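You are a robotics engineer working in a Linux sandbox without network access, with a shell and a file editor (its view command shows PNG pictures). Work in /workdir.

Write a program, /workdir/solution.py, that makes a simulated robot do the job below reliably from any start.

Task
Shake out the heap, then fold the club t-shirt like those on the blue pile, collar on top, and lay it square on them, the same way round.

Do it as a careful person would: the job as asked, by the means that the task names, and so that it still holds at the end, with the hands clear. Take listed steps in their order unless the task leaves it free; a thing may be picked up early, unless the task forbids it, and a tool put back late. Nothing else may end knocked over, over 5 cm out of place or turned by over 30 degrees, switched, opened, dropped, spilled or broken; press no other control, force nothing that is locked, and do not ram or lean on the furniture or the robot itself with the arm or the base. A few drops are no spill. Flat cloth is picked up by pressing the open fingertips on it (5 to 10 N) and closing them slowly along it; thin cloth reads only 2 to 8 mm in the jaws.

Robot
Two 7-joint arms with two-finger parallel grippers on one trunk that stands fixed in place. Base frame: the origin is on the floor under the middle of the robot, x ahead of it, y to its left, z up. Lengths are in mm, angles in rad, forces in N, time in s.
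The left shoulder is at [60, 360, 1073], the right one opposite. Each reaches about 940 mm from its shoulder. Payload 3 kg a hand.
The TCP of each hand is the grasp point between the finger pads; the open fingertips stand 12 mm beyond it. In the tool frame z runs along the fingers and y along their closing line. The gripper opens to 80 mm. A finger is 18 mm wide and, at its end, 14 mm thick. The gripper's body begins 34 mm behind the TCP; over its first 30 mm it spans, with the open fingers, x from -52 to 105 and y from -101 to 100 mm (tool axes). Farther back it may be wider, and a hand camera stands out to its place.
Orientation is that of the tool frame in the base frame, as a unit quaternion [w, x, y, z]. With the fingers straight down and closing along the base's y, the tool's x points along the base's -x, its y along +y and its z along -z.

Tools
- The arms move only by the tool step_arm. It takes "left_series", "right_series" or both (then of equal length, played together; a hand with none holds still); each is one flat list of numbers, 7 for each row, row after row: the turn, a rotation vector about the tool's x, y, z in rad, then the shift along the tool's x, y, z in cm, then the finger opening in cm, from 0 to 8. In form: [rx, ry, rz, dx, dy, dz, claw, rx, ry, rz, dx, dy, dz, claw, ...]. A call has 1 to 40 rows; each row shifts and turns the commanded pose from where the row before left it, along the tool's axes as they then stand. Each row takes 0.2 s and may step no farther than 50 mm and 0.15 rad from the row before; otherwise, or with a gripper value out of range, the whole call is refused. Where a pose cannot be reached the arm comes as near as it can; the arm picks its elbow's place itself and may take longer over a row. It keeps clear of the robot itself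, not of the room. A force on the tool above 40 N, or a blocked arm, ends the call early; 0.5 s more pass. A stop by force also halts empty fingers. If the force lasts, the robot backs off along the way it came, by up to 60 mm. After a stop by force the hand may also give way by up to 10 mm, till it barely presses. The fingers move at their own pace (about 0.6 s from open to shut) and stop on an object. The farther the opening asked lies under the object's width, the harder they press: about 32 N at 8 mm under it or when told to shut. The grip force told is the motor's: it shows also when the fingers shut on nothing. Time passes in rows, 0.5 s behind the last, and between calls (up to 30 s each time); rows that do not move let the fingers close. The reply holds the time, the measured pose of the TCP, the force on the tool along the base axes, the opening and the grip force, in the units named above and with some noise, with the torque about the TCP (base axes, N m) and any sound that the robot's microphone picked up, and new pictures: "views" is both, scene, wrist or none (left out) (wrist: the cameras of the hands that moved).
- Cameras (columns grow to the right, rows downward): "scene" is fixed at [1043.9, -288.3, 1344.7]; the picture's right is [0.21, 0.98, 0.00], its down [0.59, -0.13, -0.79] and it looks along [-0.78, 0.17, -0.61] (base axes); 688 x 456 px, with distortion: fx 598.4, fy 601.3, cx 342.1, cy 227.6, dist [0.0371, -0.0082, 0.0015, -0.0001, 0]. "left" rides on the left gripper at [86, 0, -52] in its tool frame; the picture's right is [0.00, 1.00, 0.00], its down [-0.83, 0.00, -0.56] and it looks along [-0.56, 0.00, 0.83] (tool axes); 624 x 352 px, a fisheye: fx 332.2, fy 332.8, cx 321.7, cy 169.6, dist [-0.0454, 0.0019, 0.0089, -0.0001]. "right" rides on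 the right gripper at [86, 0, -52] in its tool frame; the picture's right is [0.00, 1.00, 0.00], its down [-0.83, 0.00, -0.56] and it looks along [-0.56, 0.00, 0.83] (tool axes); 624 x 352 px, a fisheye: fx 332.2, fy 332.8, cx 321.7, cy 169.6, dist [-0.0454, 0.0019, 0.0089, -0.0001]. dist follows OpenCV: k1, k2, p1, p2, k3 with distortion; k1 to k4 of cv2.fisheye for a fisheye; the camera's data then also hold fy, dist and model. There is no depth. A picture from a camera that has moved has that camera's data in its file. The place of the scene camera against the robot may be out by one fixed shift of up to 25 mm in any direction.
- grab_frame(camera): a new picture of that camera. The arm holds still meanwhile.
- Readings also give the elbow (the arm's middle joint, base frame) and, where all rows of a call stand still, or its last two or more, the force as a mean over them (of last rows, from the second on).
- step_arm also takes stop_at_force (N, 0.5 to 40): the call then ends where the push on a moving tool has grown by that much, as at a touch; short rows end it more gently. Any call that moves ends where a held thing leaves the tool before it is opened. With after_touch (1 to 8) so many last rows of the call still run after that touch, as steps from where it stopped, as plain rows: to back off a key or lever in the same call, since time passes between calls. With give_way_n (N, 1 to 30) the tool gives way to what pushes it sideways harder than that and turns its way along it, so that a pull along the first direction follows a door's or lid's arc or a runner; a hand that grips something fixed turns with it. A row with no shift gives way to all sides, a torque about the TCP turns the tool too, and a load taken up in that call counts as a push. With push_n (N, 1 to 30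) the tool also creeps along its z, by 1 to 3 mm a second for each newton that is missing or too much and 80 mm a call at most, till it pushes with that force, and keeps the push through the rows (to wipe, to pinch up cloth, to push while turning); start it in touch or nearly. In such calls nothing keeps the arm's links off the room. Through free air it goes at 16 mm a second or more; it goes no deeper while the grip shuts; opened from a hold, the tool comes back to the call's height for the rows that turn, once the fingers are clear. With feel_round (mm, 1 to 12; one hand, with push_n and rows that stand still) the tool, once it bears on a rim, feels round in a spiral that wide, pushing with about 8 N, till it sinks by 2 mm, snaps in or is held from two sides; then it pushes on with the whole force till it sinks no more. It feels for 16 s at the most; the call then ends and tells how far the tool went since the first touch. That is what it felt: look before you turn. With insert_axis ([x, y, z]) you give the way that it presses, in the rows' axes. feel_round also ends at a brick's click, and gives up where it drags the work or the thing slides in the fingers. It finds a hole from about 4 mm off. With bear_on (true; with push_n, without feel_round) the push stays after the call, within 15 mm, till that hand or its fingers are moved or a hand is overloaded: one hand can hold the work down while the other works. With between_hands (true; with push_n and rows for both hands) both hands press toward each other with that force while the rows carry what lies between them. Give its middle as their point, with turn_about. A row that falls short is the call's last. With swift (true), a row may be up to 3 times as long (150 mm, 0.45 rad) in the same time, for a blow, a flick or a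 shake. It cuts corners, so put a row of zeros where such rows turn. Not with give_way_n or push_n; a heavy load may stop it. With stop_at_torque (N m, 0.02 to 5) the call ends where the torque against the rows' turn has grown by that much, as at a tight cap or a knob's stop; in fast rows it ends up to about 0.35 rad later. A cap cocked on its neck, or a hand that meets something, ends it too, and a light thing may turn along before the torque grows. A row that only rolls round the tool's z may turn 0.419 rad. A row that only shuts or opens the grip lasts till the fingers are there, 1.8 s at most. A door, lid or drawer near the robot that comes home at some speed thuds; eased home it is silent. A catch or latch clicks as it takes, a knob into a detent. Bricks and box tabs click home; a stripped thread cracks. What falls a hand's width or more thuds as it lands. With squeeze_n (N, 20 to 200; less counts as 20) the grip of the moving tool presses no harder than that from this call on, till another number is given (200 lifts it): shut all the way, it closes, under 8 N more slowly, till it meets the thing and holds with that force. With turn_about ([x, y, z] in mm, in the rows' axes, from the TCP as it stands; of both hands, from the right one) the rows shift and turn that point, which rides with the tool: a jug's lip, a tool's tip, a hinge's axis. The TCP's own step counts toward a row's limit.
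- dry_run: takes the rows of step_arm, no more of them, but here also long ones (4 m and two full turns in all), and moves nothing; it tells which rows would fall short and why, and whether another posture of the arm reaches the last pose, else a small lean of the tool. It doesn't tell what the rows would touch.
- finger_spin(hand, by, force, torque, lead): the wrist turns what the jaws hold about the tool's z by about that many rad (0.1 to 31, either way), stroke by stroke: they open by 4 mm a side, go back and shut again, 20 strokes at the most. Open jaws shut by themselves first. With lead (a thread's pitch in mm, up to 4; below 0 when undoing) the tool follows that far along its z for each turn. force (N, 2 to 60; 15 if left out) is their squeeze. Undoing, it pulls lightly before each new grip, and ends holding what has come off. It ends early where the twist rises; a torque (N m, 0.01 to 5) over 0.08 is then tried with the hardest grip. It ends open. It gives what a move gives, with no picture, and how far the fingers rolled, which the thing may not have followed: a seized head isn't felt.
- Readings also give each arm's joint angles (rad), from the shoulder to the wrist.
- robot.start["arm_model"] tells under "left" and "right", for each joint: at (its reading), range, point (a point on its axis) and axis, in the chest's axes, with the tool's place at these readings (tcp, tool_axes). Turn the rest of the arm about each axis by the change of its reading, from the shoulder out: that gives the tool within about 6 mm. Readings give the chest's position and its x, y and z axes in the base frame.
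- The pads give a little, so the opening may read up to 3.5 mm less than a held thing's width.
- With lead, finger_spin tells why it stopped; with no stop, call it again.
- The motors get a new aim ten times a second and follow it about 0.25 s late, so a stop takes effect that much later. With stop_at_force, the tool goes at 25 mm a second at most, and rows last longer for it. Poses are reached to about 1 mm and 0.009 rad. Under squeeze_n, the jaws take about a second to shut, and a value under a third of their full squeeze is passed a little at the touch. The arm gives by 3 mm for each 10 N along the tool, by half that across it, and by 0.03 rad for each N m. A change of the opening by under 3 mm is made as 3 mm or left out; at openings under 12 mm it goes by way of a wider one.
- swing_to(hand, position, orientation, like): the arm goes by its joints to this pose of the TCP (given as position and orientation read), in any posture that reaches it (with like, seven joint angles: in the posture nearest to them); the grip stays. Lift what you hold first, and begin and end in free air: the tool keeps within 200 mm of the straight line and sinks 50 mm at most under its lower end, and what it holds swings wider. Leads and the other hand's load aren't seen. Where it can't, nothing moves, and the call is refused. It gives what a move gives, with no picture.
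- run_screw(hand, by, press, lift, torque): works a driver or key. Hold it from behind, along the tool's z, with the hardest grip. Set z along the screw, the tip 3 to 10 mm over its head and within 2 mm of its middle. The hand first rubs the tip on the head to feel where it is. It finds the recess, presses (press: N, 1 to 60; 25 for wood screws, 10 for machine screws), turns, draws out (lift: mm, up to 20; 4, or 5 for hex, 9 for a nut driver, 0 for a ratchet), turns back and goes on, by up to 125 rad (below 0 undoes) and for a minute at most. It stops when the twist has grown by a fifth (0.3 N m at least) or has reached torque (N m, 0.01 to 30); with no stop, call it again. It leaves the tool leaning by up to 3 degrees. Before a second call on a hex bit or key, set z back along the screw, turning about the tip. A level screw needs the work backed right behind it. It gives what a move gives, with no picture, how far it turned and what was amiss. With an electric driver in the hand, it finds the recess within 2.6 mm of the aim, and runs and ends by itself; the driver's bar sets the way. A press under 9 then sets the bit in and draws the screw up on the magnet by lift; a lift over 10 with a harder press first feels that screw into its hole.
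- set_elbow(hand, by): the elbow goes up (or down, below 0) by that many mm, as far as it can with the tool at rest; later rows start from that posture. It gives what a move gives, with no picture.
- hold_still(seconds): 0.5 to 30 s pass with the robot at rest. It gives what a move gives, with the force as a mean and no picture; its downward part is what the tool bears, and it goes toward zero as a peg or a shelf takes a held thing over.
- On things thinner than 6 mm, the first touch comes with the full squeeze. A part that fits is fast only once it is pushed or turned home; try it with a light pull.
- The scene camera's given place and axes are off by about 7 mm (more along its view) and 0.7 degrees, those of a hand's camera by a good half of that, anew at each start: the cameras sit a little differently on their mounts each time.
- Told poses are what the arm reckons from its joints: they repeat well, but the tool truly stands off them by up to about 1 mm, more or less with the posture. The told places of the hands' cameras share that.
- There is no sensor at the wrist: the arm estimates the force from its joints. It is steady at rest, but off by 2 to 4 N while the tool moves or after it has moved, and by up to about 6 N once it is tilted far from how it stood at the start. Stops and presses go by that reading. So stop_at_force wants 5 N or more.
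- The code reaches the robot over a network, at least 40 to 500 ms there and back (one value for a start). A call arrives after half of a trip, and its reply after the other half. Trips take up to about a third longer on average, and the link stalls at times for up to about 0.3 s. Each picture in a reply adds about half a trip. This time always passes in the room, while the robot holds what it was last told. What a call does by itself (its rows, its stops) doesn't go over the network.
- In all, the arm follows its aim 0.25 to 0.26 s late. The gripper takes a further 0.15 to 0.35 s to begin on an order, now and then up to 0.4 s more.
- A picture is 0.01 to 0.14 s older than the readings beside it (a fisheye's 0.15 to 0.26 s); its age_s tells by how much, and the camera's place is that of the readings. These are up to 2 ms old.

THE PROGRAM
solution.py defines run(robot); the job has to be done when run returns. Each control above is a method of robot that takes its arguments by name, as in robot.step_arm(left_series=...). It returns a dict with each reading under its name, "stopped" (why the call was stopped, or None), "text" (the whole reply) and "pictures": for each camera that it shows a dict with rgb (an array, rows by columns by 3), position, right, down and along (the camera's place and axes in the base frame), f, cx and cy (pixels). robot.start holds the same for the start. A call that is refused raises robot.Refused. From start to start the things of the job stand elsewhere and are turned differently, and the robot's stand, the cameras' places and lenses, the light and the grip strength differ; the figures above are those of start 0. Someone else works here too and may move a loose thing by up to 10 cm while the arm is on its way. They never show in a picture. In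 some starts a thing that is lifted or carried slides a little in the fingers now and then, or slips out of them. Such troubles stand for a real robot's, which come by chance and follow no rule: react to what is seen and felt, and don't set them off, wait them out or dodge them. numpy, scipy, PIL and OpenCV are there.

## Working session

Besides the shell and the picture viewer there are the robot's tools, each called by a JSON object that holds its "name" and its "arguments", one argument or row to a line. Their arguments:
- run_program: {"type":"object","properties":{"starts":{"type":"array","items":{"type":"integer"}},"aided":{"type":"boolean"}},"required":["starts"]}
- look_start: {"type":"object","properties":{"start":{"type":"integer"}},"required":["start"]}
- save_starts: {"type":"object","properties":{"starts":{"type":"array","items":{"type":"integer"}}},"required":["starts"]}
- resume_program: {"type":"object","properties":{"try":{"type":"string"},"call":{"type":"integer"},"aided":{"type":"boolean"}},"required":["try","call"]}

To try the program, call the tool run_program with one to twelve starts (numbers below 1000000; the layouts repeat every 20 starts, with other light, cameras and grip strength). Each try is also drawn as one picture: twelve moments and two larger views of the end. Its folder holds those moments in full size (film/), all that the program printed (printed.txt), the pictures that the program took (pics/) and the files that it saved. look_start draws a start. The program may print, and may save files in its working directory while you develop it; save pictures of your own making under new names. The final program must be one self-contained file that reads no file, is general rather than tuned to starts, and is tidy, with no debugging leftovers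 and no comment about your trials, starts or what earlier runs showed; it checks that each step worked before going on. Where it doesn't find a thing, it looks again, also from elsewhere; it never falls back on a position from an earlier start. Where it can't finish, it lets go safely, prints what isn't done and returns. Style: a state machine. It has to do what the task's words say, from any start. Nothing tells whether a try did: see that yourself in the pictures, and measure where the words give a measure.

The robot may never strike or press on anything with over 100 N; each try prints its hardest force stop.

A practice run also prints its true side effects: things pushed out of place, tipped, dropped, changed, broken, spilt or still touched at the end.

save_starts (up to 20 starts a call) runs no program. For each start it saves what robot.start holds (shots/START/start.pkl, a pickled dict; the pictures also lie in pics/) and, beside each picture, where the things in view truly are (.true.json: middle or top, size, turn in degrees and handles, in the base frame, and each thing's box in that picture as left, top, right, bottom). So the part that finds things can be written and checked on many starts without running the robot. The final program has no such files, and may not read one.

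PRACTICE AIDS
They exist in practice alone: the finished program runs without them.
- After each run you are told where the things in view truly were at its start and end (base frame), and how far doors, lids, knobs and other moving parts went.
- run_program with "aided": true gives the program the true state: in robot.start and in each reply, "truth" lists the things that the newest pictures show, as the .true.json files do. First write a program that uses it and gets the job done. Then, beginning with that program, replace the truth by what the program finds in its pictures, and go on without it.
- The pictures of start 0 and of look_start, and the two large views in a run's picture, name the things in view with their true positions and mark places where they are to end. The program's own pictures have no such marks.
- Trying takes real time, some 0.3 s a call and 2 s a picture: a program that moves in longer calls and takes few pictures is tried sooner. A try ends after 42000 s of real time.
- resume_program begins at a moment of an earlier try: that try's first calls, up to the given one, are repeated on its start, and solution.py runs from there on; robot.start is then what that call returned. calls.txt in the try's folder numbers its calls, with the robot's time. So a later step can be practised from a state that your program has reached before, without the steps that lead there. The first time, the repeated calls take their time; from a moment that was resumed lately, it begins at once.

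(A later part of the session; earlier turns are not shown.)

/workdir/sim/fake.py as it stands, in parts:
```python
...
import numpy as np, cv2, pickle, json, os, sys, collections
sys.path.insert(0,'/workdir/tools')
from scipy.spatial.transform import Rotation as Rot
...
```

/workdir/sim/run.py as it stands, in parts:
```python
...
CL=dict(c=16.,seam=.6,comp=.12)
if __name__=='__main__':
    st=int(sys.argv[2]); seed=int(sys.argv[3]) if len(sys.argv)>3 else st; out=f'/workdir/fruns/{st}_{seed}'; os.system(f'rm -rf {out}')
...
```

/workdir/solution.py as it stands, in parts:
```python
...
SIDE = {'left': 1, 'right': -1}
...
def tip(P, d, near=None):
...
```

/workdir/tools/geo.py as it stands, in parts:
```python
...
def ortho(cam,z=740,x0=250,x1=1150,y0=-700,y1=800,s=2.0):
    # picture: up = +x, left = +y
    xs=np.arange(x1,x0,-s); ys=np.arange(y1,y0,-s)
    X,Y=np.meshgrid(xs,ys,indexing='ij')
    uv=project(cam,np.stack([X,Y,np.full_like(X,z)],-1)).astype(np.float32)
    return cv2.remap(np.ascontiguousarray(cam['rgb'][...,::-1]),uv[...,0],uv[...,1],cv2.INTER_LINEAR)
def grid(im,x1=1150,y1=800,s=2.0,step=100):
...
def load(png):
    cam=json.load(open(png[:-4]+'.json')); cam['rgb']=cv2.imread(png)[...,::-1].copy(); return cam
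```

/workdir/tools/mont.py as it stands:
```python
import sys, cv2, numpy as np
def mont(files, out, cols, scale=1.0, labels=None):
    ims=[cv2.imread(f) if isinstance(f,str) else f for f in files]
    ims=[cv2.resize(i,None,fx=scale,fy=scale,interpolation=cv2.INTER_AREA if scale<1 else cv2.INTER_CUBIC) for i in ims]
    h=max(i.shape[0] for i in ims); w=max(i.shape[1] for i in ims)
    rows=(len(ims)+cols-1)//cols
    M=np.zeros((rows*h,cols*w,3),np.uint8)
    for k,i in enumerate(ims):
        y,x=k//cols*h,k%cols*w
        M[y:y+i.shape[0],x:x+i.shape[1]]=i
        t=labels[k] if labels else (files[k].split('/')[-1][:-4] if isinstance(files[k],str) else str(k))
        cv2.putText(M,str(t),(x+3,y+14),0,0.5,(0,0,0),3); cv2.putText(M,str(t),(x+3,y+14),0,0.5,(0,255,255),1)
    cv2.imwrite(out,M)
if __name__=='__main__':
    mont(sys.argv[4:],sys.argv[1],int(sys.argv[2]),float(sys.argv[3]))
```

{"name": "run_program", "arguments": {
  "starts": [18,11],
  "aided": true
}}

```text
start 18: the program ran to its end; ended at 132 s after 27 calls; force stops 0; side effects: shirt board was pushed out of place; picture: runs/006_start18/film.png
truly, at the start (base frame, mm): club t-shirt middle [621.0, -220.0, 775.0], its own corners (two of the hem, then the upper outer ends) [[702.0, -225.0, 742.0], [626.0, -243.0, 741.0], [604.0, -122.0, 741.0], [682.0, -293.0, 743.0]], the middle of its top edge [530.0, -167.0, 741.0], 17% lying open; parts box middle [461.0, -677.0, 972.0], turned -177.0 degrees; parts box middle [452.0, -683.0, 1012.0], turned -177.0 degrees; parts box middle [462.0, -685.0, 1060.0], turned -174.0 degrees; parts box middle [458.0, -678.0, 1120.0], turned 178.0 degrees; parts box middle [455.0, -681.0, 1172.0], turned 180.0 degrees; parts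 box middle [685.0, -681.0, 1050.0], turned -178.0 degrees; parts box middle [689.0, -678.0, 1002.0], turned -179.0 degrees; parts box middle [682.0, -683.0, 967.0], turned -180.0 degrees; parts box middle [697.0, -682.0, 1110.0], turned -178.0 degrees; folded club t-shirt middle [648.0, 224.0, 786.0], turned -76.0 degrees; folded club t-shirt middle [647.0, 234.0, 765.0], turned -79.0 degrees; shirt board middle [645.0, 225.0, 747.0], turned -77.0 degrees
truly, at the end (base frame, mm): club t-shirt middle [679.0, 30.0, 746.0], its own corners (two of the hem, then the upper outer ends) [[869.0, 160.0, 746.0], [891.0, -136.0, 748.0], [495.0, -156.0, 742.0], [580.0, 208.0, 744.0]], the middle of its top edge [474.0, 77.0, 742.0], 75% lying open
-356, 769], [588, -118, 746]] [615, -315, 774] 0.34
lift n10 t80.8 r1452 l[600,204,1200] e1/0.00 F[-1,0,-3] g4.1 r[602,-205,1200] e2/0.00 F[0,-2,-1] g6.7 
taut n7 t83.6 r1538 l[600,243,1200] e97/0.00 F[0,-1,-3] g4.1 r[601,-243,1201] e97/0.00 F[0,0,0] g6.7 in row 3 (right hand): the force on the tool changed by as much as was a
   own [[610, 279, 1193], [599, 41, 992], [591, -258, 1188], [595, -65, 1043]] [605, -217, 1193] 0.18
held {'left': 0, 'right': 2} w 469.6
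out n3 t85.9 r1603 l[701,234,1200] e1/0.00 F[2,0,-3] g4.1 r[700,-234,1199] e1/0.00 F[-1,1,0] g6.7 
shake n9 t89.1 r1695 l[700,234,1200] e1/0.00 F[0,-2,-2] g4.1 r[700,-235,1200] e0/0.00 F[1,-1,-2] g6.7 
laid3 n38 t97.7 r1872 l[625,165,1187] e2/0.00 F[-2,0,-3] g77.5 r[625,-165,1185] e1/0.00 F[-2,-2,-1] g79.4 
   own [[470, 258, 752], [701, 52, 742], [464, -250, 741], [641, -60, 741]] [490, -193, 751] 0.38
press n13 t101.7 r1902 l[478,231,754] e2/0.01 F[1,0,0] g43.4 r[687,41,755] e3/0.00 F[0,-1,6] g43.4 
   own [[472, 259, 752], [700, 48, 742], [464, -250, 741], [641, -60, 741]] [490, -193, 751] 0.38
shut n9 t106.9 r2019 l[478,231,783] e1/0.00 F[1,2,-1] g3.8 r[686,41,782] e1/0.00 F[-1,0,-1] g3.6 
   own [[463, 256, 782], [700, 43, 773], [474, -251, 741], [643, -53, 741]] [500, -192, 750] 0.34
lift n12 t110.7 r2098 l[600,126,1301] e1/0.00 F[1,0,-2] g3.8 r[600,-127,1299] e1/0.00 F[0,-1,-1] g3.6 
taut n11 t112.8 r2136 l[600,146,1301] e194/0.00 F[1,-1,-2] g3.8 r[600,-146,1299] e194/0.00 F[0,1,0] g3.6 in row 2 (left hand): the force on the tool changed by as much as was as
   own [[585, 171, 1300], [614, -144, 1290], [649, -145, 911], [601, 174, 961]] [576, 20, 860] 0.12
held {'left': 0, 'right': 1} w 276.7
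out n9 t116.1 r2192 l[560,138,1330] e1/0.01 F[1,-2,-1] g4.1 r[560,-138,1330] e0/0.00 F[2,3,0] g3.6 
shake n9 t118.9 r2255 l[559,139,1331] e2/0.01 F[-2,-1,-1] g3.8 r[559,-138,1330] e1/0.01 F[1,2,-1] g3.6 
edge n12 t122.2 r2330 l[400,138,951] e1/0.01 F[-1,-2,-3] g3.8 r[398,-138,952] e2/0.00 F[-2,0,0] g3.6 
   own [[370, 133, 952], [413, -137, 943], [422, -135, 559], [480, 148, 622]] [370, 40, 516] 0.14
dragged n18 t127.1 r2439 l[866,129,770] e2/0.00 F[-1,-1,-3] g3.8 r[863,-131,768] e2/0.00 F[-1,-1,-1] g3.6 
   own [[840, 122, 756], [880, -130, 767], [495, -156, 742], [580, 208, 745]] [474, 77, 742] 0.73
flat n16 t131.8 r2499 l[625,166,1187] e2/0.01 F[-2,1,-2] g79.9 r[624,-166,1186] e1/0.01 F[-2,-1,1] g79.9 
   own [[869, 160, 746], [891, -136, 748], [495, -156, 742], [580, 208, 744]] [474, 77, 742] 0.75

start 11: the program ran to its end; ended at 178 s after 35 calls; force stops 0; side effects: shirt board was pushed out of place; club tee is still touched; picture: runs/006_start11/film.png
truly, at the start (base frame, mm): club t-shirt middle [639.0, -200.0, 775.0], its own corners (two of the hem, then the upper outer ends) [[558.0, -195.0, 742.0], [634.0, -177.0, 741.0], [656.0, -298.0, 741.0], [578.0, -127.0, 743.0]], the middle of its top edge [730.0, -253.0, 741.0], 17% lying open; parts box middle [461.0, -677.0, 972.0], turned -177.0 degrees; parts box middle [452.0, -683.0, 1012.0], turned -177.0 degrees; parts box middle [462.0, -685.0, 1060.0], turned -174.0 degrees; folded club t-shirt middle [656.0, 214.0, 786.0], turned -98.0 degrees; folded club t-shirt middle [654.0, 211.0, 765.0], turned -101.0 degrees; shirt board middle [654.0, 216.0, 747.0], turned -99.0 degrees; parts box middle [689.0, -678.0, 1002.0], turned -179.0 degrees; parts box middle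 [682.0, -683.0, 967.0], turned -180.0 degrees
truly, at the end (base frame, mm): club t-shirt middle [536.0, -35.0, 754.0], its own corners (two of the hem, then the upper outer ends) [[610.0, 61.0, 742.0], [485.0, 265.0, 747.0], [730.0, 14.0, 778.0], [516.0, -207.0, 767.0]], the middle of its top edge [570.0, -214.0, 756.0], 46% lying open
42], [519, 182, 741], [522, -180, 744]] [508, -92, 742] 0.42
lift n12 t114.3 r1987 l[601,180,1301] e1/0.01 F[-2,0,0] g3.6 r[601,-183,1300] e3/0.01 F[0,1,0] g3.3 
taut n9 t116.7 r2039 l[601,205,1300] e135/0.01 F[0,-2,0] g3.6 r[601,-208,1300] e133/0.00 F[-1,3,0] g3.6 in row 2 (left hand): the force on the tool changed by as much as was as
   own [[632, 213, 1296], [580, 212, 1002], [576, -136, 912], [614, -168, 1208]] [609, -196, 1180] 0.11
held {'left': 0, 'right': 3} w 396.2
out n3 t119.7 r2097 l[699,199,1301] e2/0.01 F[-1,-1,-1] g3.6 r[700,-197,1300] e1/0.00 F[0,0,-1] g3.3 
shake n9 t123.7 r2176 l[700,200,1300] e2/0.01 F[0,0,0] g3.6 r[700,-198,1300] e0/0.00 F[0,1,-1] g3.3 
laid4 n38 t133.1 r2344 l[625,167,1185] e2/0.01 F[0,1,0] g80.1 r[625,-164,1186] e1/0.00 F[0,0,-1] g80.1 
   own [[504, 203, 770], [725, 238, 745], [793, -128, 741], [560, -158, 751]] [569, -212, 754] 0.72
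press n12 t136.9 r2371 l[710,220,755] e4/0.01 F[0,0,3] g44.1 r[475,-171,756] e4/0.01 F[-2,0,7] g43.8 
   own [[504, 203, 770], [725, 235, 754], [793, -128, 741], [560, -158, 751]] [571, -206, 758] 0.72
shut n9 t146.8 r2615 l[709,220,782] e4/0.01 F[-1,0,0] g3.6 r[475,-171,783] e2/0.01 F[-1,1,-1] g6.0 
   own [[499, 229, 753], [725, 233, 785], [788, -121, 741], [547, -157, 753]] [562, -194, 765] 0.7
lift n12 t150.7 r2713 l[599,215,1300] e3/0.01 F[1,0,0] g3.6 r[600,-211,1300] e1/0.01 F[1,1,-1] g6.0 
taut n7 t154.3 r2805 l[600,272,1300] e69/0.01 F[0,-4,0] g3.6 r[599,-269,1301] e71/0.00 F[0,4,-1] g6.0 in row 4 (right hand): the force on the tool changed by as much as was a
   own [[543, 33, 1094], [615, 285, 1301], [597, 9, 1051], [630, -225, 1236]] [615, -223, 1205] 0.17
held {'left': 1, 'right': 3} w 524.3
out n3 t156.5 r2856 l[700,262,1300] e1/0.01 F[0,-2,-1] g3.6 r[700,-263,1300] e1/0.00 F[-1,2,-1] g6.0 
shake n9 t159.7 r2931 l[698,262,1300] e2/0.00 F[-1,-2,2] g3.6 r[700,-262,1300] e1/0.00 F[-2,1,1] g6.0 
laid5 n37 t168.1 r3119 l[624,165,1188] e3/0.01 F[-1,0,0] g79.8 r[624,-166,1188] e3/0.01 F[-1,0,-1] g80.1 
   own [[610, 61, 742], [485, 265, 747], [732, 6, 748], [526, -205, 752]] [573, -226, 742] 0.49
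press n12 t172.0 r3140 l[699,10,755] e3/0.00 F[0,0,3] g43.5 r[431,-250,752] e3/0.00 F[-1,1,0] g44.1 
   own [[610, 61, 742], [485, 265, 747], [735, 5, 744], [525, -206, 752]] [573, -226, 742] 0.49
shut n9 t177.3 r3271 l[699,11,783] e1/0.01 F[0,0,0] g3.9 r[430,-251,782] e2/0.00 F[0,0,-2] g4.2 
   own [[610, 61, 742], [485, 265, 747], [729, 14, 777], [516, -207, 767]] [570, -214, 757] 0.46
```

```bash
cd /workdir
cp solution.py runs/exp006.py; grep -v "^   own" runs/006_start18/printed.txt | cut -c1-170 | head -20; echo; cut -c1-170 runs/006_start11/printed.txt | head -34
```

```text
pushed n29 t6.7 r18 l[638,361,950] e1/0.00 F[-1,0,-2] g79.9 
over n12 t10.0 r29 l[561,330,1150] e1/0.00 F[2,0,-3] g79.9 r[621,-220,918] e0/0.00 F[-1,0,1] g49.9 
[]
lifted n20 t21.5 r242 l[471,450,1100] e1/0.00 F[0,2,-1] g79.9 r[640,60,1250] e0/0.00 F[2,-1,-1] g3.6 
shake n9 t24.6 r295 r[640,60,1250] e0/0.00 F[-1,-1,-1] g3.6 
laid1 n33 t32.3 r436 l[625,165,1186] e0/0.00 F[0,1,-3] g79.9 r[625,-166,1185] e1/0.01 F[1,-5,-1] g79.7 
press n13 t36.3 r468 l[470,450,1101] e1/0.00 F[0,1,-4] g79.9 r[547,-93,755] e4/0.00 F[0,-1,6] g43.7 
shut n9 t40.4 r586 r[547,-93,781] e2/0.01 F[-1,-1,0] g4.8 
lifted n20 t45.7 r720 r[621,99,1400] e1/0.01 F[1,-1,-2] g4.3 
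shake n9 t48.6 r784 r[620,100,1400] e0/0.00 F[-1,-1,0] g4.3 
laid2 n44 t59.3 r985 l[624,165,1186] e1/0.01 F[0,-1,-2] g79.9 r[626,-166,1185] e2/0.00 F[0,1,0] g79.9 
press n14 t63.6 r1026 l[661,95,755] e2/0.00 F[-2,0,4] g44.2 r[610,-341,753] e1/0.00 F[0,-2,0] g44.4 
shut n9 t77.5 r1357 l[660,95,782] e0/0.00 F[0,1,-2] g4.1 r[610,-340,781] e1/0.00 F[-1,0,-2] g6.7 
lift n10 t80.8 r1452 l[600,204,1200] e1/0.00 F[-1,0,-3] g4.1 r[602,-205,1200] e2/0.00 F[0,-2,-1] g6.7 
taut n7 t83.6 r1538 l[600,243,1200] e97/0.00 F[0,-1,-3] g4.1 r[601,-243,1201] e97/0.00 F[0,0,0] g6.7 in row 3 (right hand): the force on the tool changed by as much as wa
held {'left': 0, 'right': 2} w 469.6
out n3 t85.9 r1603 l[701,234,1200] e1/0.00 F[2,0,-3] g4.1 r[700,-234,1199] e1/0.00 F[-1,1,0] g6.7 
shake n9 t89.1 r1695 l[700,234,1200] e1/0.00 F[0,-2,-2] g4.1 r[700,-235,1200] e0/0.00 F[1,-1,-2] g6.7 
laid3 n38 t97.7 r1872 l[625,165,1187] e2/0.00 F[-2,0,-3] g77.5 r[625,-165,1185] e1/0.00 F[-2,-2,-1] g79.4 
press n13 t101.7 r1902 l[478,231,754] e2/0.01 F[1,0,0] g43.4 r[687,41,755] e3/0.00 F[0,-1,6] g43.4 

pushed n33 t7.4 r18 l[657,382,950] e0/0.00 F[-1,0,0] g80.1 
over n12 t10.8 r29 l[560,329,1150] e1/0.00 F[-1,0,0] g80.1 r[639,-200,919] e1/0.01 F[0,0,-1] g50.1 
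   own [[558, -195, 742], [634, -177, 741], [656, -298, 741], [578, -127, 743]] [730, -253, 741] 0.17
[]
lifted n20 t21.9 r225 l[470,450,1100] e0/0.00 F[0,2,-1] g80.1 r[640,60,1251] e1/0.01 F[1,0,0] g3.3 
shake n9 t24.9 r272 r[640,60,1252] e3/0.00 F[-1,0,0] g3.3 
laid1 n33 t32.5 r412 l[624,165,1186] e0/0.00 F[-2,0,0] g80.1 r[625,-165,1186] e1/0.01 F[0,-1,0] g79.5 
   own [[581, -155, 742], [600, -153, 763], [692, -116, 741], [509, -156, 743]] [702, -83, 755] 0.26
press n14 t36.8 r440 l[470,450,1100] e0/0.00 F[0,0,0] g80.1 r[547,-83,756] e4/0.00 F[-2,-1,5] g43.5 
   own [[581, -155, 742], [600, -153, 762], [692, -116, 741], [509, -155, 743]] [702, -82, 755] 0.26
shut n9 t45.8 r643 r[546,-83,782] e1/0.01 F[1,-1,0] g4.8 
   own [[581, -155, 742], [599, -153, 762], [690, -114, 741], [518, -147, 745]] [689, -76, 753] 0.25
lifted n22 t51.3 r760 r[621,100,1401] e2/0.01 F[0,-1,1] g4.8 
shake n9 t54.4 r821 r[621,100,1400] e1/0.00 F[0,0,0] g4.8 
laid2 n44 t65.3 r997 l[625,165,1186] e1/0.00 F[-2,0,0] g80.1 r[625,-166,1185] e1/0.00 F[-1,0,-1] g80.1 
   own [[636, 37, 767], [684, 69, 744], [582, 65, 750], [557, -270, 743]] [529, -207, 742] 0.37
press n16 t69.9 r1034 l[664,58,757] e5/0.01 F[-3,1,9] g43.8 r[589,-333,756] e4/0.01 F[-2,-2,8] g43.5 
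   own [[642, 33, 749], [682, 67, 740], [583, 66, 748], [557, -270, 743]] [530, -207, 742] 0.38
shut n9 t74.8 r1168 l[664,59,783] e1/0.01 F[0,0,-1] g7.5 r[588,-333,782] e1/0.00 F[0,0,-1] g3.3 
   own [[654, 37, 771], [656, 60, 758], [603, 70, 747], [557, -272, 748]] [537, -207, 745] 0.35
lift n10 t78.1 r1257 l[600,185,1200] e1/0.00 F[0,-1,-1] g7.5 r[601,-185,1201] e1/0.00 F[0,0,-2] g3.3 
taut n8 t81.2 r1340 l[600,226,1200] e114/0.00 F[0,-4,-1] g7.5 r[600,-226,1200] e114/0.01 F[0,4,0] g3.3 in row 3 (left hand): the force on the tool changed by as much as w
   own [[587, 84, 916], [592, 225, 1175], [579, 200, 1129], [558, -210, 1136]] [572, -93, 1151] 0.19
held {'left': 1, 'right': 3} w 436.29999999999995
out n3 t83.3 r1391 l[699,219,1202] e2/0.01 F[-1,-1,0] g7.5 r[701,-219,1201] e1/0.00 F[-1,0,1] g3.3 
shake n9 t86.5 r1474 l[700,220,1201] e2/0.01 F[0,-1,1] g7.5 r[699,-219,1201] e2/0.00 F[-1,2,-1] g3.3 
laid3 n41 t96.7 r1662 l[625,166,1186] e1/0.00 F[-1,1,-1] g80.1 r[625,-166,1185] e1/0.00 F[0,1,-2] g77.7 
   own [[763, 84, 742], [478, 198, 742], [513, 183, 741], [531, -188, 741]] [511, -90, 742] 0.48
press n12 t100.5 r1688 l[728,85,755] e3/0.01 F[0,1,5] g44.1 r[465,-207,756] e4/0.01 F[-2,0,5] g43.8 
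   own [[763, 84, 742], [478, 198, 742], [513, 183, 741], [532, -188, 741]] [511, -90, 742] 0.48
shut n9 t109.7 r1890 l[728,85,783] e1/0.01 F[0,1,-2] g3.6 r[464,-207,783] e3/0.00 F[0,0,-1] g3.6 
   own [[759, 92, 779], [487, 199, 742], [519, 182, 741], [522, -180, 744]] [508, -92, 742] 0.42
lift n12 t114.3 r1987 l[601,180,1301] e1/0.01 F[-2,0,0] g3.6 r[601,-183,1300] e3/0.01 F[0,1,0] g3.3 
taut n9 t116.7 r2039 l[601,205,1300] e135/0.01 F[0,-2,0] g3.6 r[601,-208,1300] e133/0.00 F[-1,3,0] g3.6 in row 2 (left hand): the force on the tool changed by as much as 
```

View /workdir/runs/006_start18/film.png

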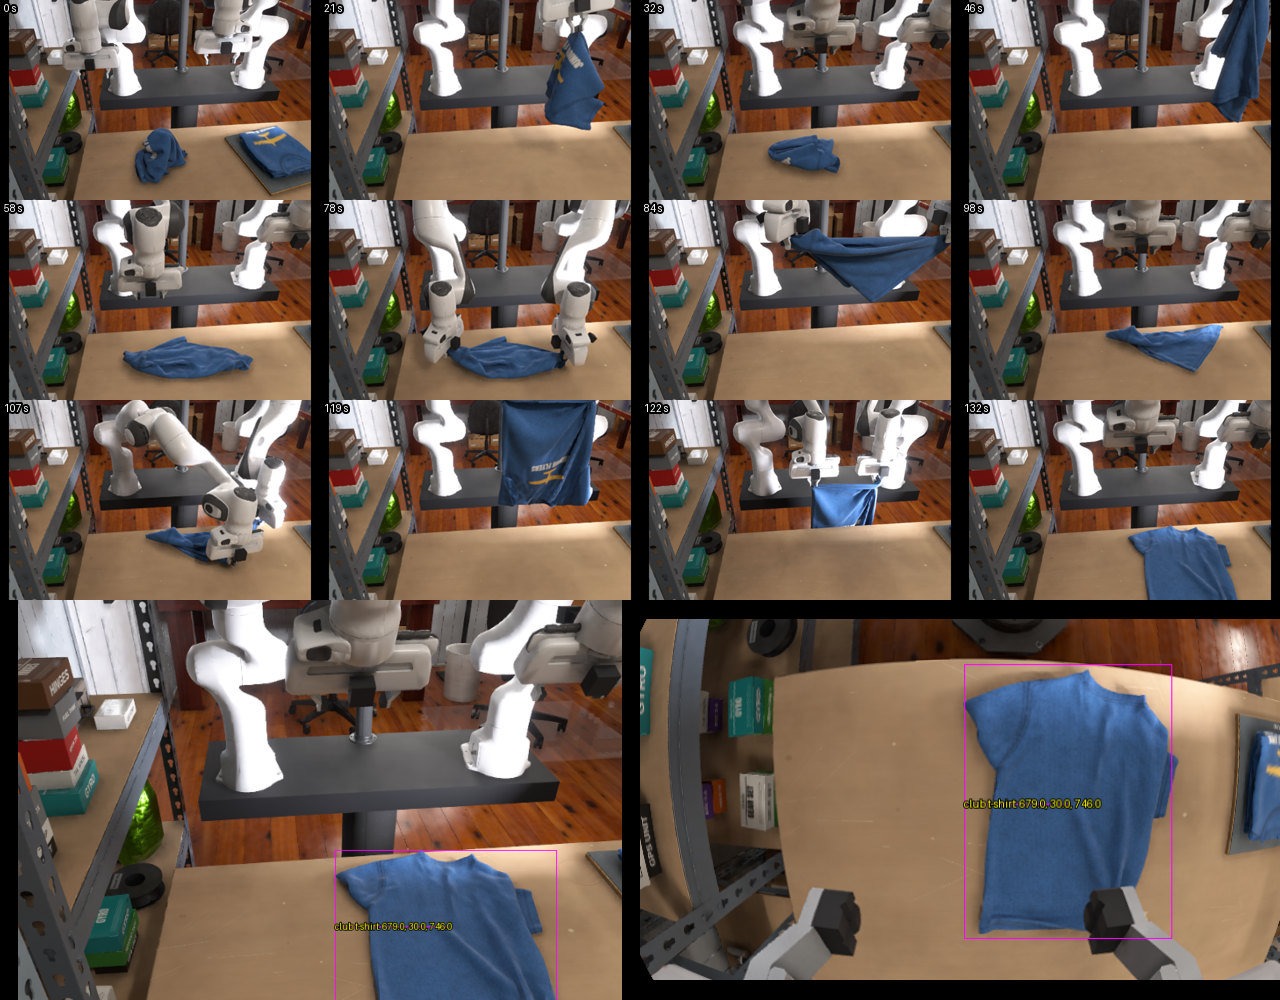

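```bash
cd /workdir; ls runs/006_start18/pics | grep png | tr '\n' ' '; echo; ls runs/006_start11/pics | grep png | tr '\n' ' '; cat > tools/tops.py <<'E'
import sys,glob; sys.path.insert(0,'/workdir/tools')
from geo import *; from mont import mont
def tops(run,s=2.0,x0=380,x1=960,y0=-420,y1=420,z=743):
    out=[]
    for f in sorted(glob.glob(run+'/pics/*_left.png' if 'fruns' not in run else run+'/*_left.png')):
        g=f.replace('_left','_right')
        try: L,R=load(f),load(g)
        except Exception: continue
        if not(L['position'][2]>1150 and L['along'][2]<-.95 and R['along'][2]<-.95 and R['position'][2]>1150 and abs(L['position'][1]+R['position'][1])<30): continue
        a,b=(ortho(c,z,x0,x1,y0,y1,s) for c in(L,R)); k=a.shape[1]//2
        out.append((f.split('/')[-1][:3],a,b,grid(np.concatenate([a[:,:k],b[:,k:]],1),x1,y1,s)))
    return out
if __name__=='__main__':
    T=[(r[-7:]+' '+t[0],t[3]) for r in sys.argv[1:] for t in tops(r)]
    mont([t[1] for t in T],'/workdir/view/a.png',4,1,[t[0] for t in T])
E
python3 tools/tops.py runs/006_start18 runs/006_start11; python3 -c "
import sys; sys.path.insert(0,'tools')
from tops import *
t=tops('runs/006_start18',.8,400,940,-300,320)[-1]
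cv2.imwrite('view/b.png',np.concatenate([grid(t[1],940,320,.8,50),grid(t[2],940,320,.8,50)],1))"
```

```text
000_left.png 000_right.png 000_scene.png 003_left.png 003_right.png 007_left.png 007_right.png 009_left.png 009_right.png 010_right.png 017_left.png 017_right.png 018_left.png 018_right.png 020_left.png 020_right.png 023_left.png 023_right.png 023_scene.png 027_left.png 027_right.png 029_left.png 029_right.png 030_left.png 030_right.png 033_left.png 033_right.png 033_scene.png 037_scene.png 038_scene.png 039_left.png 039_right.png 
000_left.png 000_right.png 000_scene.png 003_left.png 003_right.png 007_left.png 007_right.png 009_left.png 009_right.png 010_right.png 017_left.png 017_right.png 018_left.png 018_right.png 020_left.png 020_right.png 023_left.png 023_right.png 023_scene.png 029_left.png 029_right.png 030_left.png 030_right.png 032_left.png 032_right.png 035_left.png 035_right.png 035_scene.png 039_left.png 039_right.png 041_left.png 041_right.png 042_left.png 042_right.png 045_left.png 045_right.png 045_scene.png 048_left.png 048_right.png 050_left.png 050_right.png 051_left.png 051_right.png 
```

View /workdir/view/a.png

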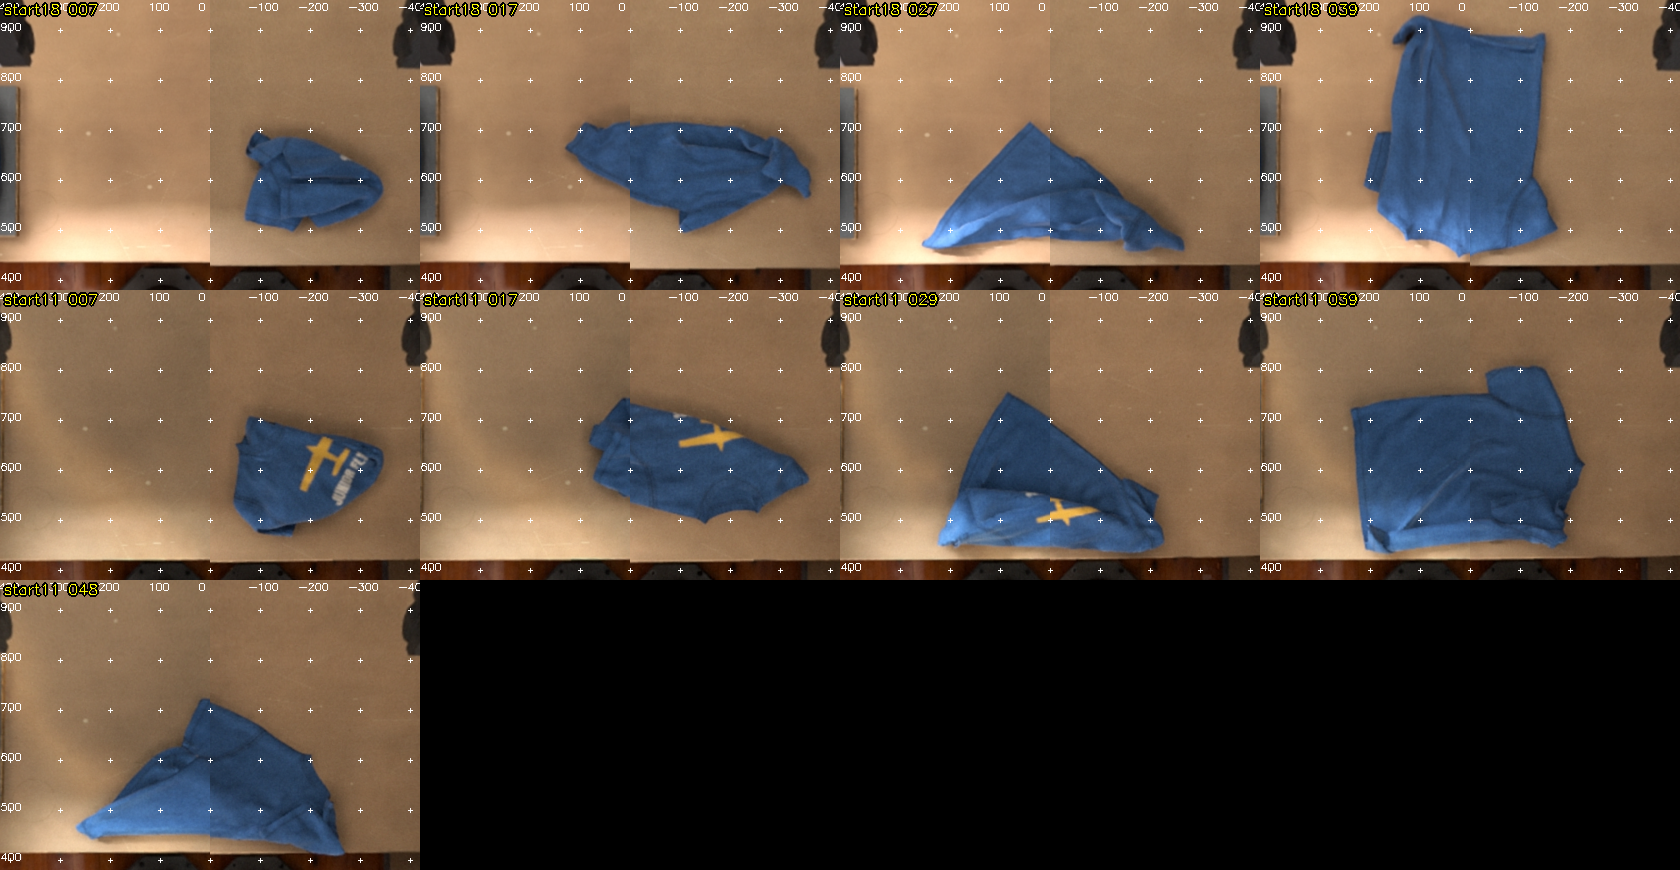

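View /workdir/view/b.png

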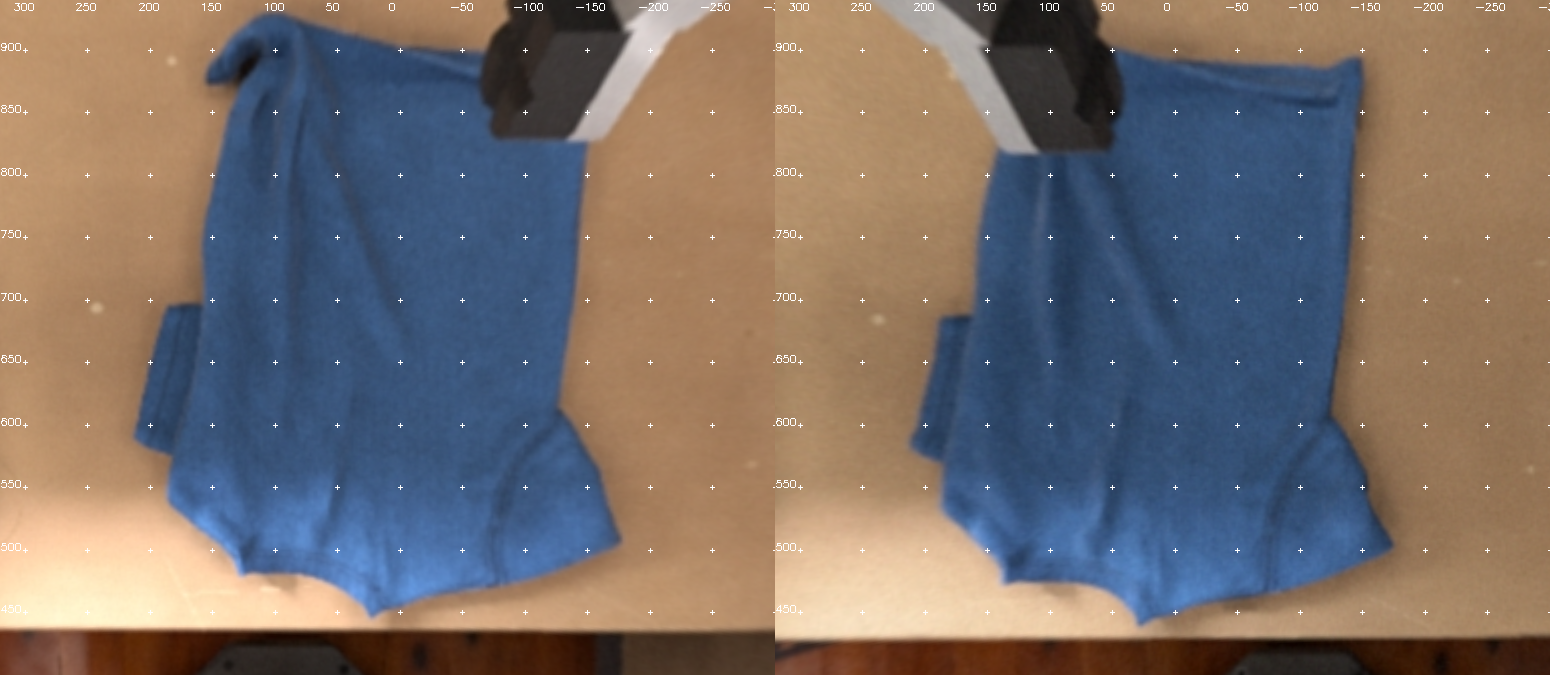

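```bash
cd /workdir; python3 -c "
import sys; sys.path.insert(0,'tools')
from tops import *
T=tops('runs/006_start11',.75,400,840,-300,300)
def enh(i):
    g=i[...,0].astype(np.float32); h=cv2.GaussianBlur(g,(0,0),1.2)/cv2.GaussianBlur(g,(0,0),14); return np.clip(i*(h[...,None]**3),0,255).astype(np.uint8)
cv2.imwrite('view/b.png',np.concatenate([grid(enh(T[3][2]),840,300,.75,50),grid(enh(T[1][2]),840,300,.75,50)],1))"; R=runs/006_start18/pics; S=runs/006_start11/pics; python3 tools/mont.py view/a.png 3 0.8 $R/029_left.png $R/030_left.png $R/033_left.png $R/029_right.png $R/030_right.png $R/033_right.png $R/023_scene.png $R/033_scene.png $S/035_scene.png
```

```text
(no output)
```

View /workdir/view/b.png

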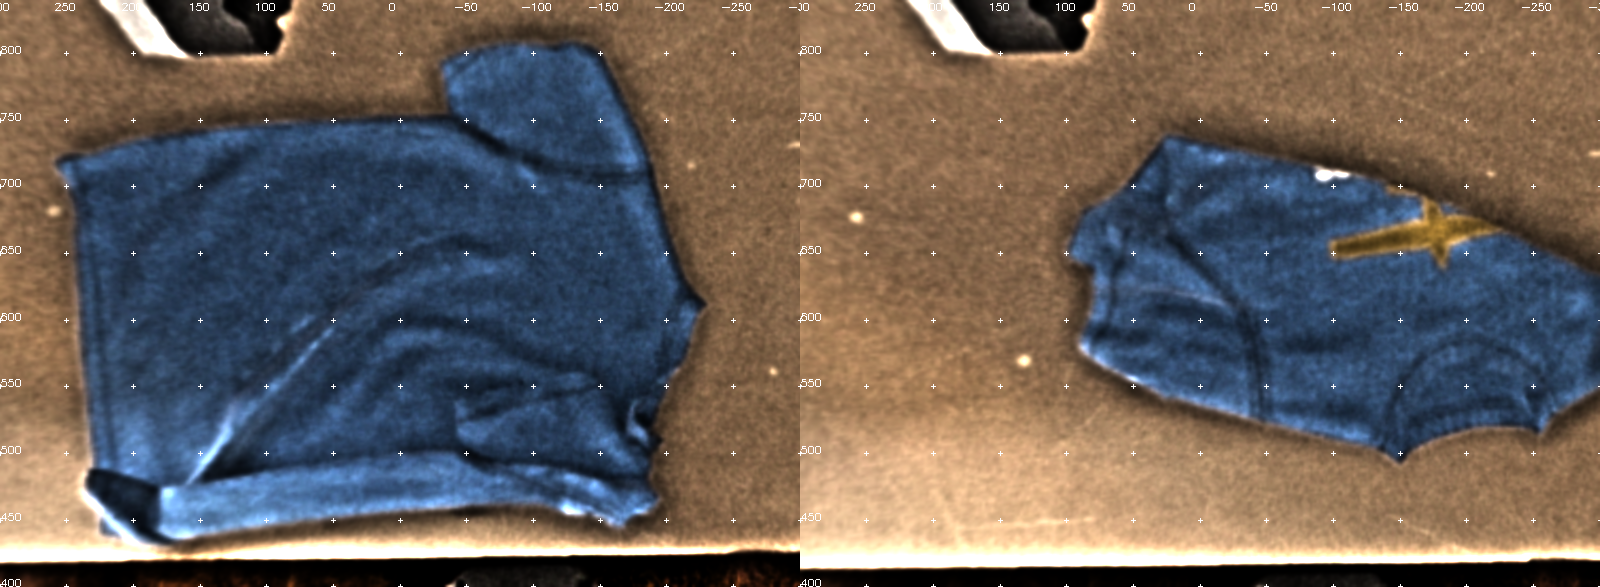

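View /workdir/view/a.png

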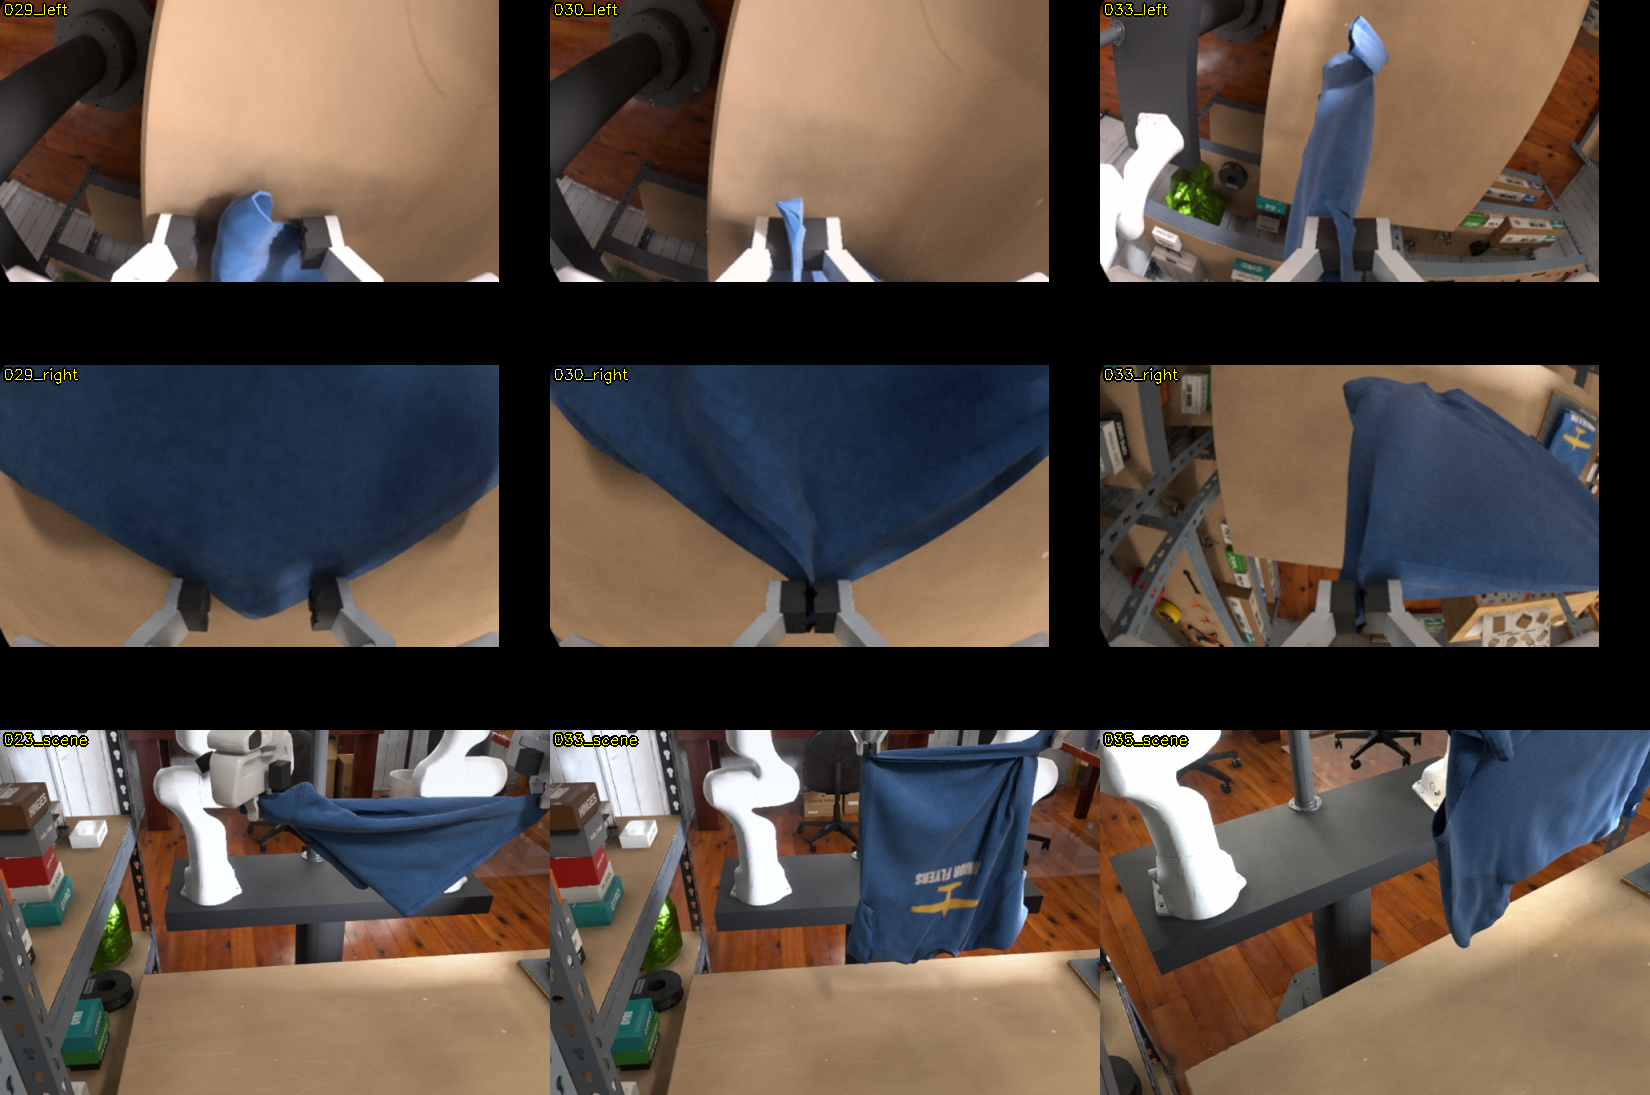

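```bash
cd /workdir
python3 - <<'E'
import json,glob,pickle,numpy as np
for i in range(20):
    T={}
    for f in glob.glob(f'/workdir/shots/{i}/pics/*.true.json'):
        for t in json.load(open(f))['things']:
            if t['name']=='shirt board': T['b']=t['centre']+[t['yaw']+90]
            if t['name']=='folded club t-shirt' and t['centre'][2]>780: T['top']=t['centre']+[t['yaw']+90]
    d=pickle.load(open(f'/workdir/shots/{i}/start.pkl','rb')); print(i,T,np.round(d['left_position']),np.round(d['right_position']))
print(d['arm_model']['left']['range'])
E
sed -n 1,14p sim/fake.py | tail -5; cut -c1-150 runs/006_start18/calls.txt | head -12
```

```text
0 {'top': [639.0, 104.0, 786.0, -15.0], 'b': [636.0, 106.0, 747.0, -16.0]} [ 527.   31. 1032.] [ 380. -357. 1087.]
1 {'top': [656.0, 132.0, 786.0, 27.0], 'b': [654.0, 132.0, 747.0, 26.0]} [ 676.  123. 1092.] [ 404. -326. 1047.]
2 {'top': [602.0, 203.0, 786.0, 2.0], 'b': [599.0, 204.0, 747.0, 1.0]} [ 407.   57. 1055.] [ 440. -471. 1108.]
3 {'top': [666.0, 132.0, 786.0, -11.0], 'b': [664.0, 134.0, 747.0, -12.0]} [ 483.   43. 1029.] [ 398. -387. 1012.]
4 {'top': [684.0, 140.0, 786.0, -12.0], 'b': [682.0, 141.0, 747.0, -13.0]} [ 481.   66. 1020.] [ 423. -356. 1065.]
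5 {'top': [648.0, 165.0, 786.0, -15.0], 'b': [646.0, 167.0, 747.0, -16.0]} [ 406.   63. 1100.] [ 414. -337. 1054.]
6 {'top': [637.0, 82.0, 786.0, 15.0], 'b': [634.0, 83.0, 747.0, 14.0]} [ 611.   10. 1102.] [ 457. -395. 1103.]
7 {'top': [681.0, 192.0, 786.0, 11.0], 'b': [678.0, 193.0, 747.0, 9.0]} [ 485.  -16. 1079.] [ 422. -392. 1015.]
8 {'top': [681.0, 197.0, 786.0, -8.0]} [ 409.   40. 1102.] [ 444. -364. 1011.]
9 {'top': [651.0, 132.0, 786.0, -23.0], 'b': [649.0, 134.0, 747.0, -25.0]} [ 479.   76. 1022.] [ 442. -319. 1051.]
10 {'top': [682.0, 128.0, 786.0, 26.0], 'b': [679.0, 128.0, 747.0, 25.0]} [ 524.   15. 1114.] [ 393. -365. 1049.]
11 {'top': [656.0, 214.0, 786.0, -8.0], 'b': [654.0, 216.0, 747.0, -9.0]} [ 481.   65. 1021.] [ 432. -421. 1013.]
12 {'top': [658.0, 124.0, 786.0, 22.0], 'b': [655.0, 124.0, 747.0, 21.0]} [ 408.   48. 1050.] [ 442. -412. 1097.]
13 {'top': [617.0, 173.0, 786.0, 1.0], 'b': [614.0, 174.0, 747.0, 0.0]} [ 572.   11. 1075.] [ 468. -503. 1029.]
14 {'top': [644.0, 111.0, 786.0, 23.0], 'b': [641.0, 111.0, 747.0, 22.0]} [ 406.   63. 1054.] [ 472. -439. 1070.]
15 {'top': [637.0, 87.0, 786.0, -3.0], 'b': [635.0, 88.0, 747.0, -5.0]} [ 635.   13. 1092.] [ 476. -364. 1063.]
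16 {'top': [636.0, 97.0, 786.0, 18.0], 'b': [633.0, 97.0, 747.0, 17.0]} [ 483.   49. 1025.] [ 380. -392. 1080.]
17 {'top': [632.0, 125.0, 786.0, 18.0], 'b': [630.0, 125.0, 747.0, 16.0]} [ 483.   49. 1034.] [ 425. -320. 1013.]
18 {'top': [648.0, 224.0, 786.0, 14.0], 'b': [645.0, 225.0, 747.0, 13.0]} [ 485.   21. 1084.] [ 434. -452. 1022.]
19 {'top': [679.0, 178.0, 786.0, 21.0], 'b': [676.0, 178.0, 747.0, 20.0]} [ 479.   77. 1023.] [ 471. -327. 1104.]
[[-2.86234, 2.86234], [-1.72788, 1.72788], [-2.86234, 2.86234], [0.10472, 3.03687], [-2.86234, 2.86234], [-0.57596, 3.12414], [-3.64774, 2.07694]]
    top=P['neck'][1]; T=np.zeros((2,560,700,3),np.uint8); T[:]=(50,92,146); px=lambda L:np.int32([(350+a,top-b) for a,b in L]); f=T[0]
    for L in([(-75,142),(0,135),(75,142),(75,156),(0,163),(-75,156)],[(-4,120),(4,120),(7,140),(4,190),(-4,190),(-7,140)],[(-28,188),(0,182),(28,188),(28,197),(-28,197)]): cv2.fillPoly(f,[px(L)],(215,170,65))
    t=np.zeros((30,230),np.uint8); cv2.putText(t,'HARBOUR FLYERS',(2,24),0,.85,255,3); t=cv2.resize(t,(180,28))[::-1]; f[int(top)-238:int(top)-210,260:440][t>100]=(205,205,205)
    for k,d in((0,P['fd']),(1,P['bd'])): cv2.ellipse(T[k],(350,int(top)),(int(P['neck'][0]+11),int(d+11)),0,180,360,(42,76,120),10)
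    return T
1 6.7 s step_arm
2 10.0 s step_arm
3 21.5 s step_arm
4 24.6 s step_arm
5 32.3 s step_arm
6 36.3 s step_arm
7 40.4 s step_arm
8 45.7 s step_arm
9 48.6 s step_arm
10 57.6 s step_arm
11 59.3 s step_arm
12 63.6 s step_arm
```

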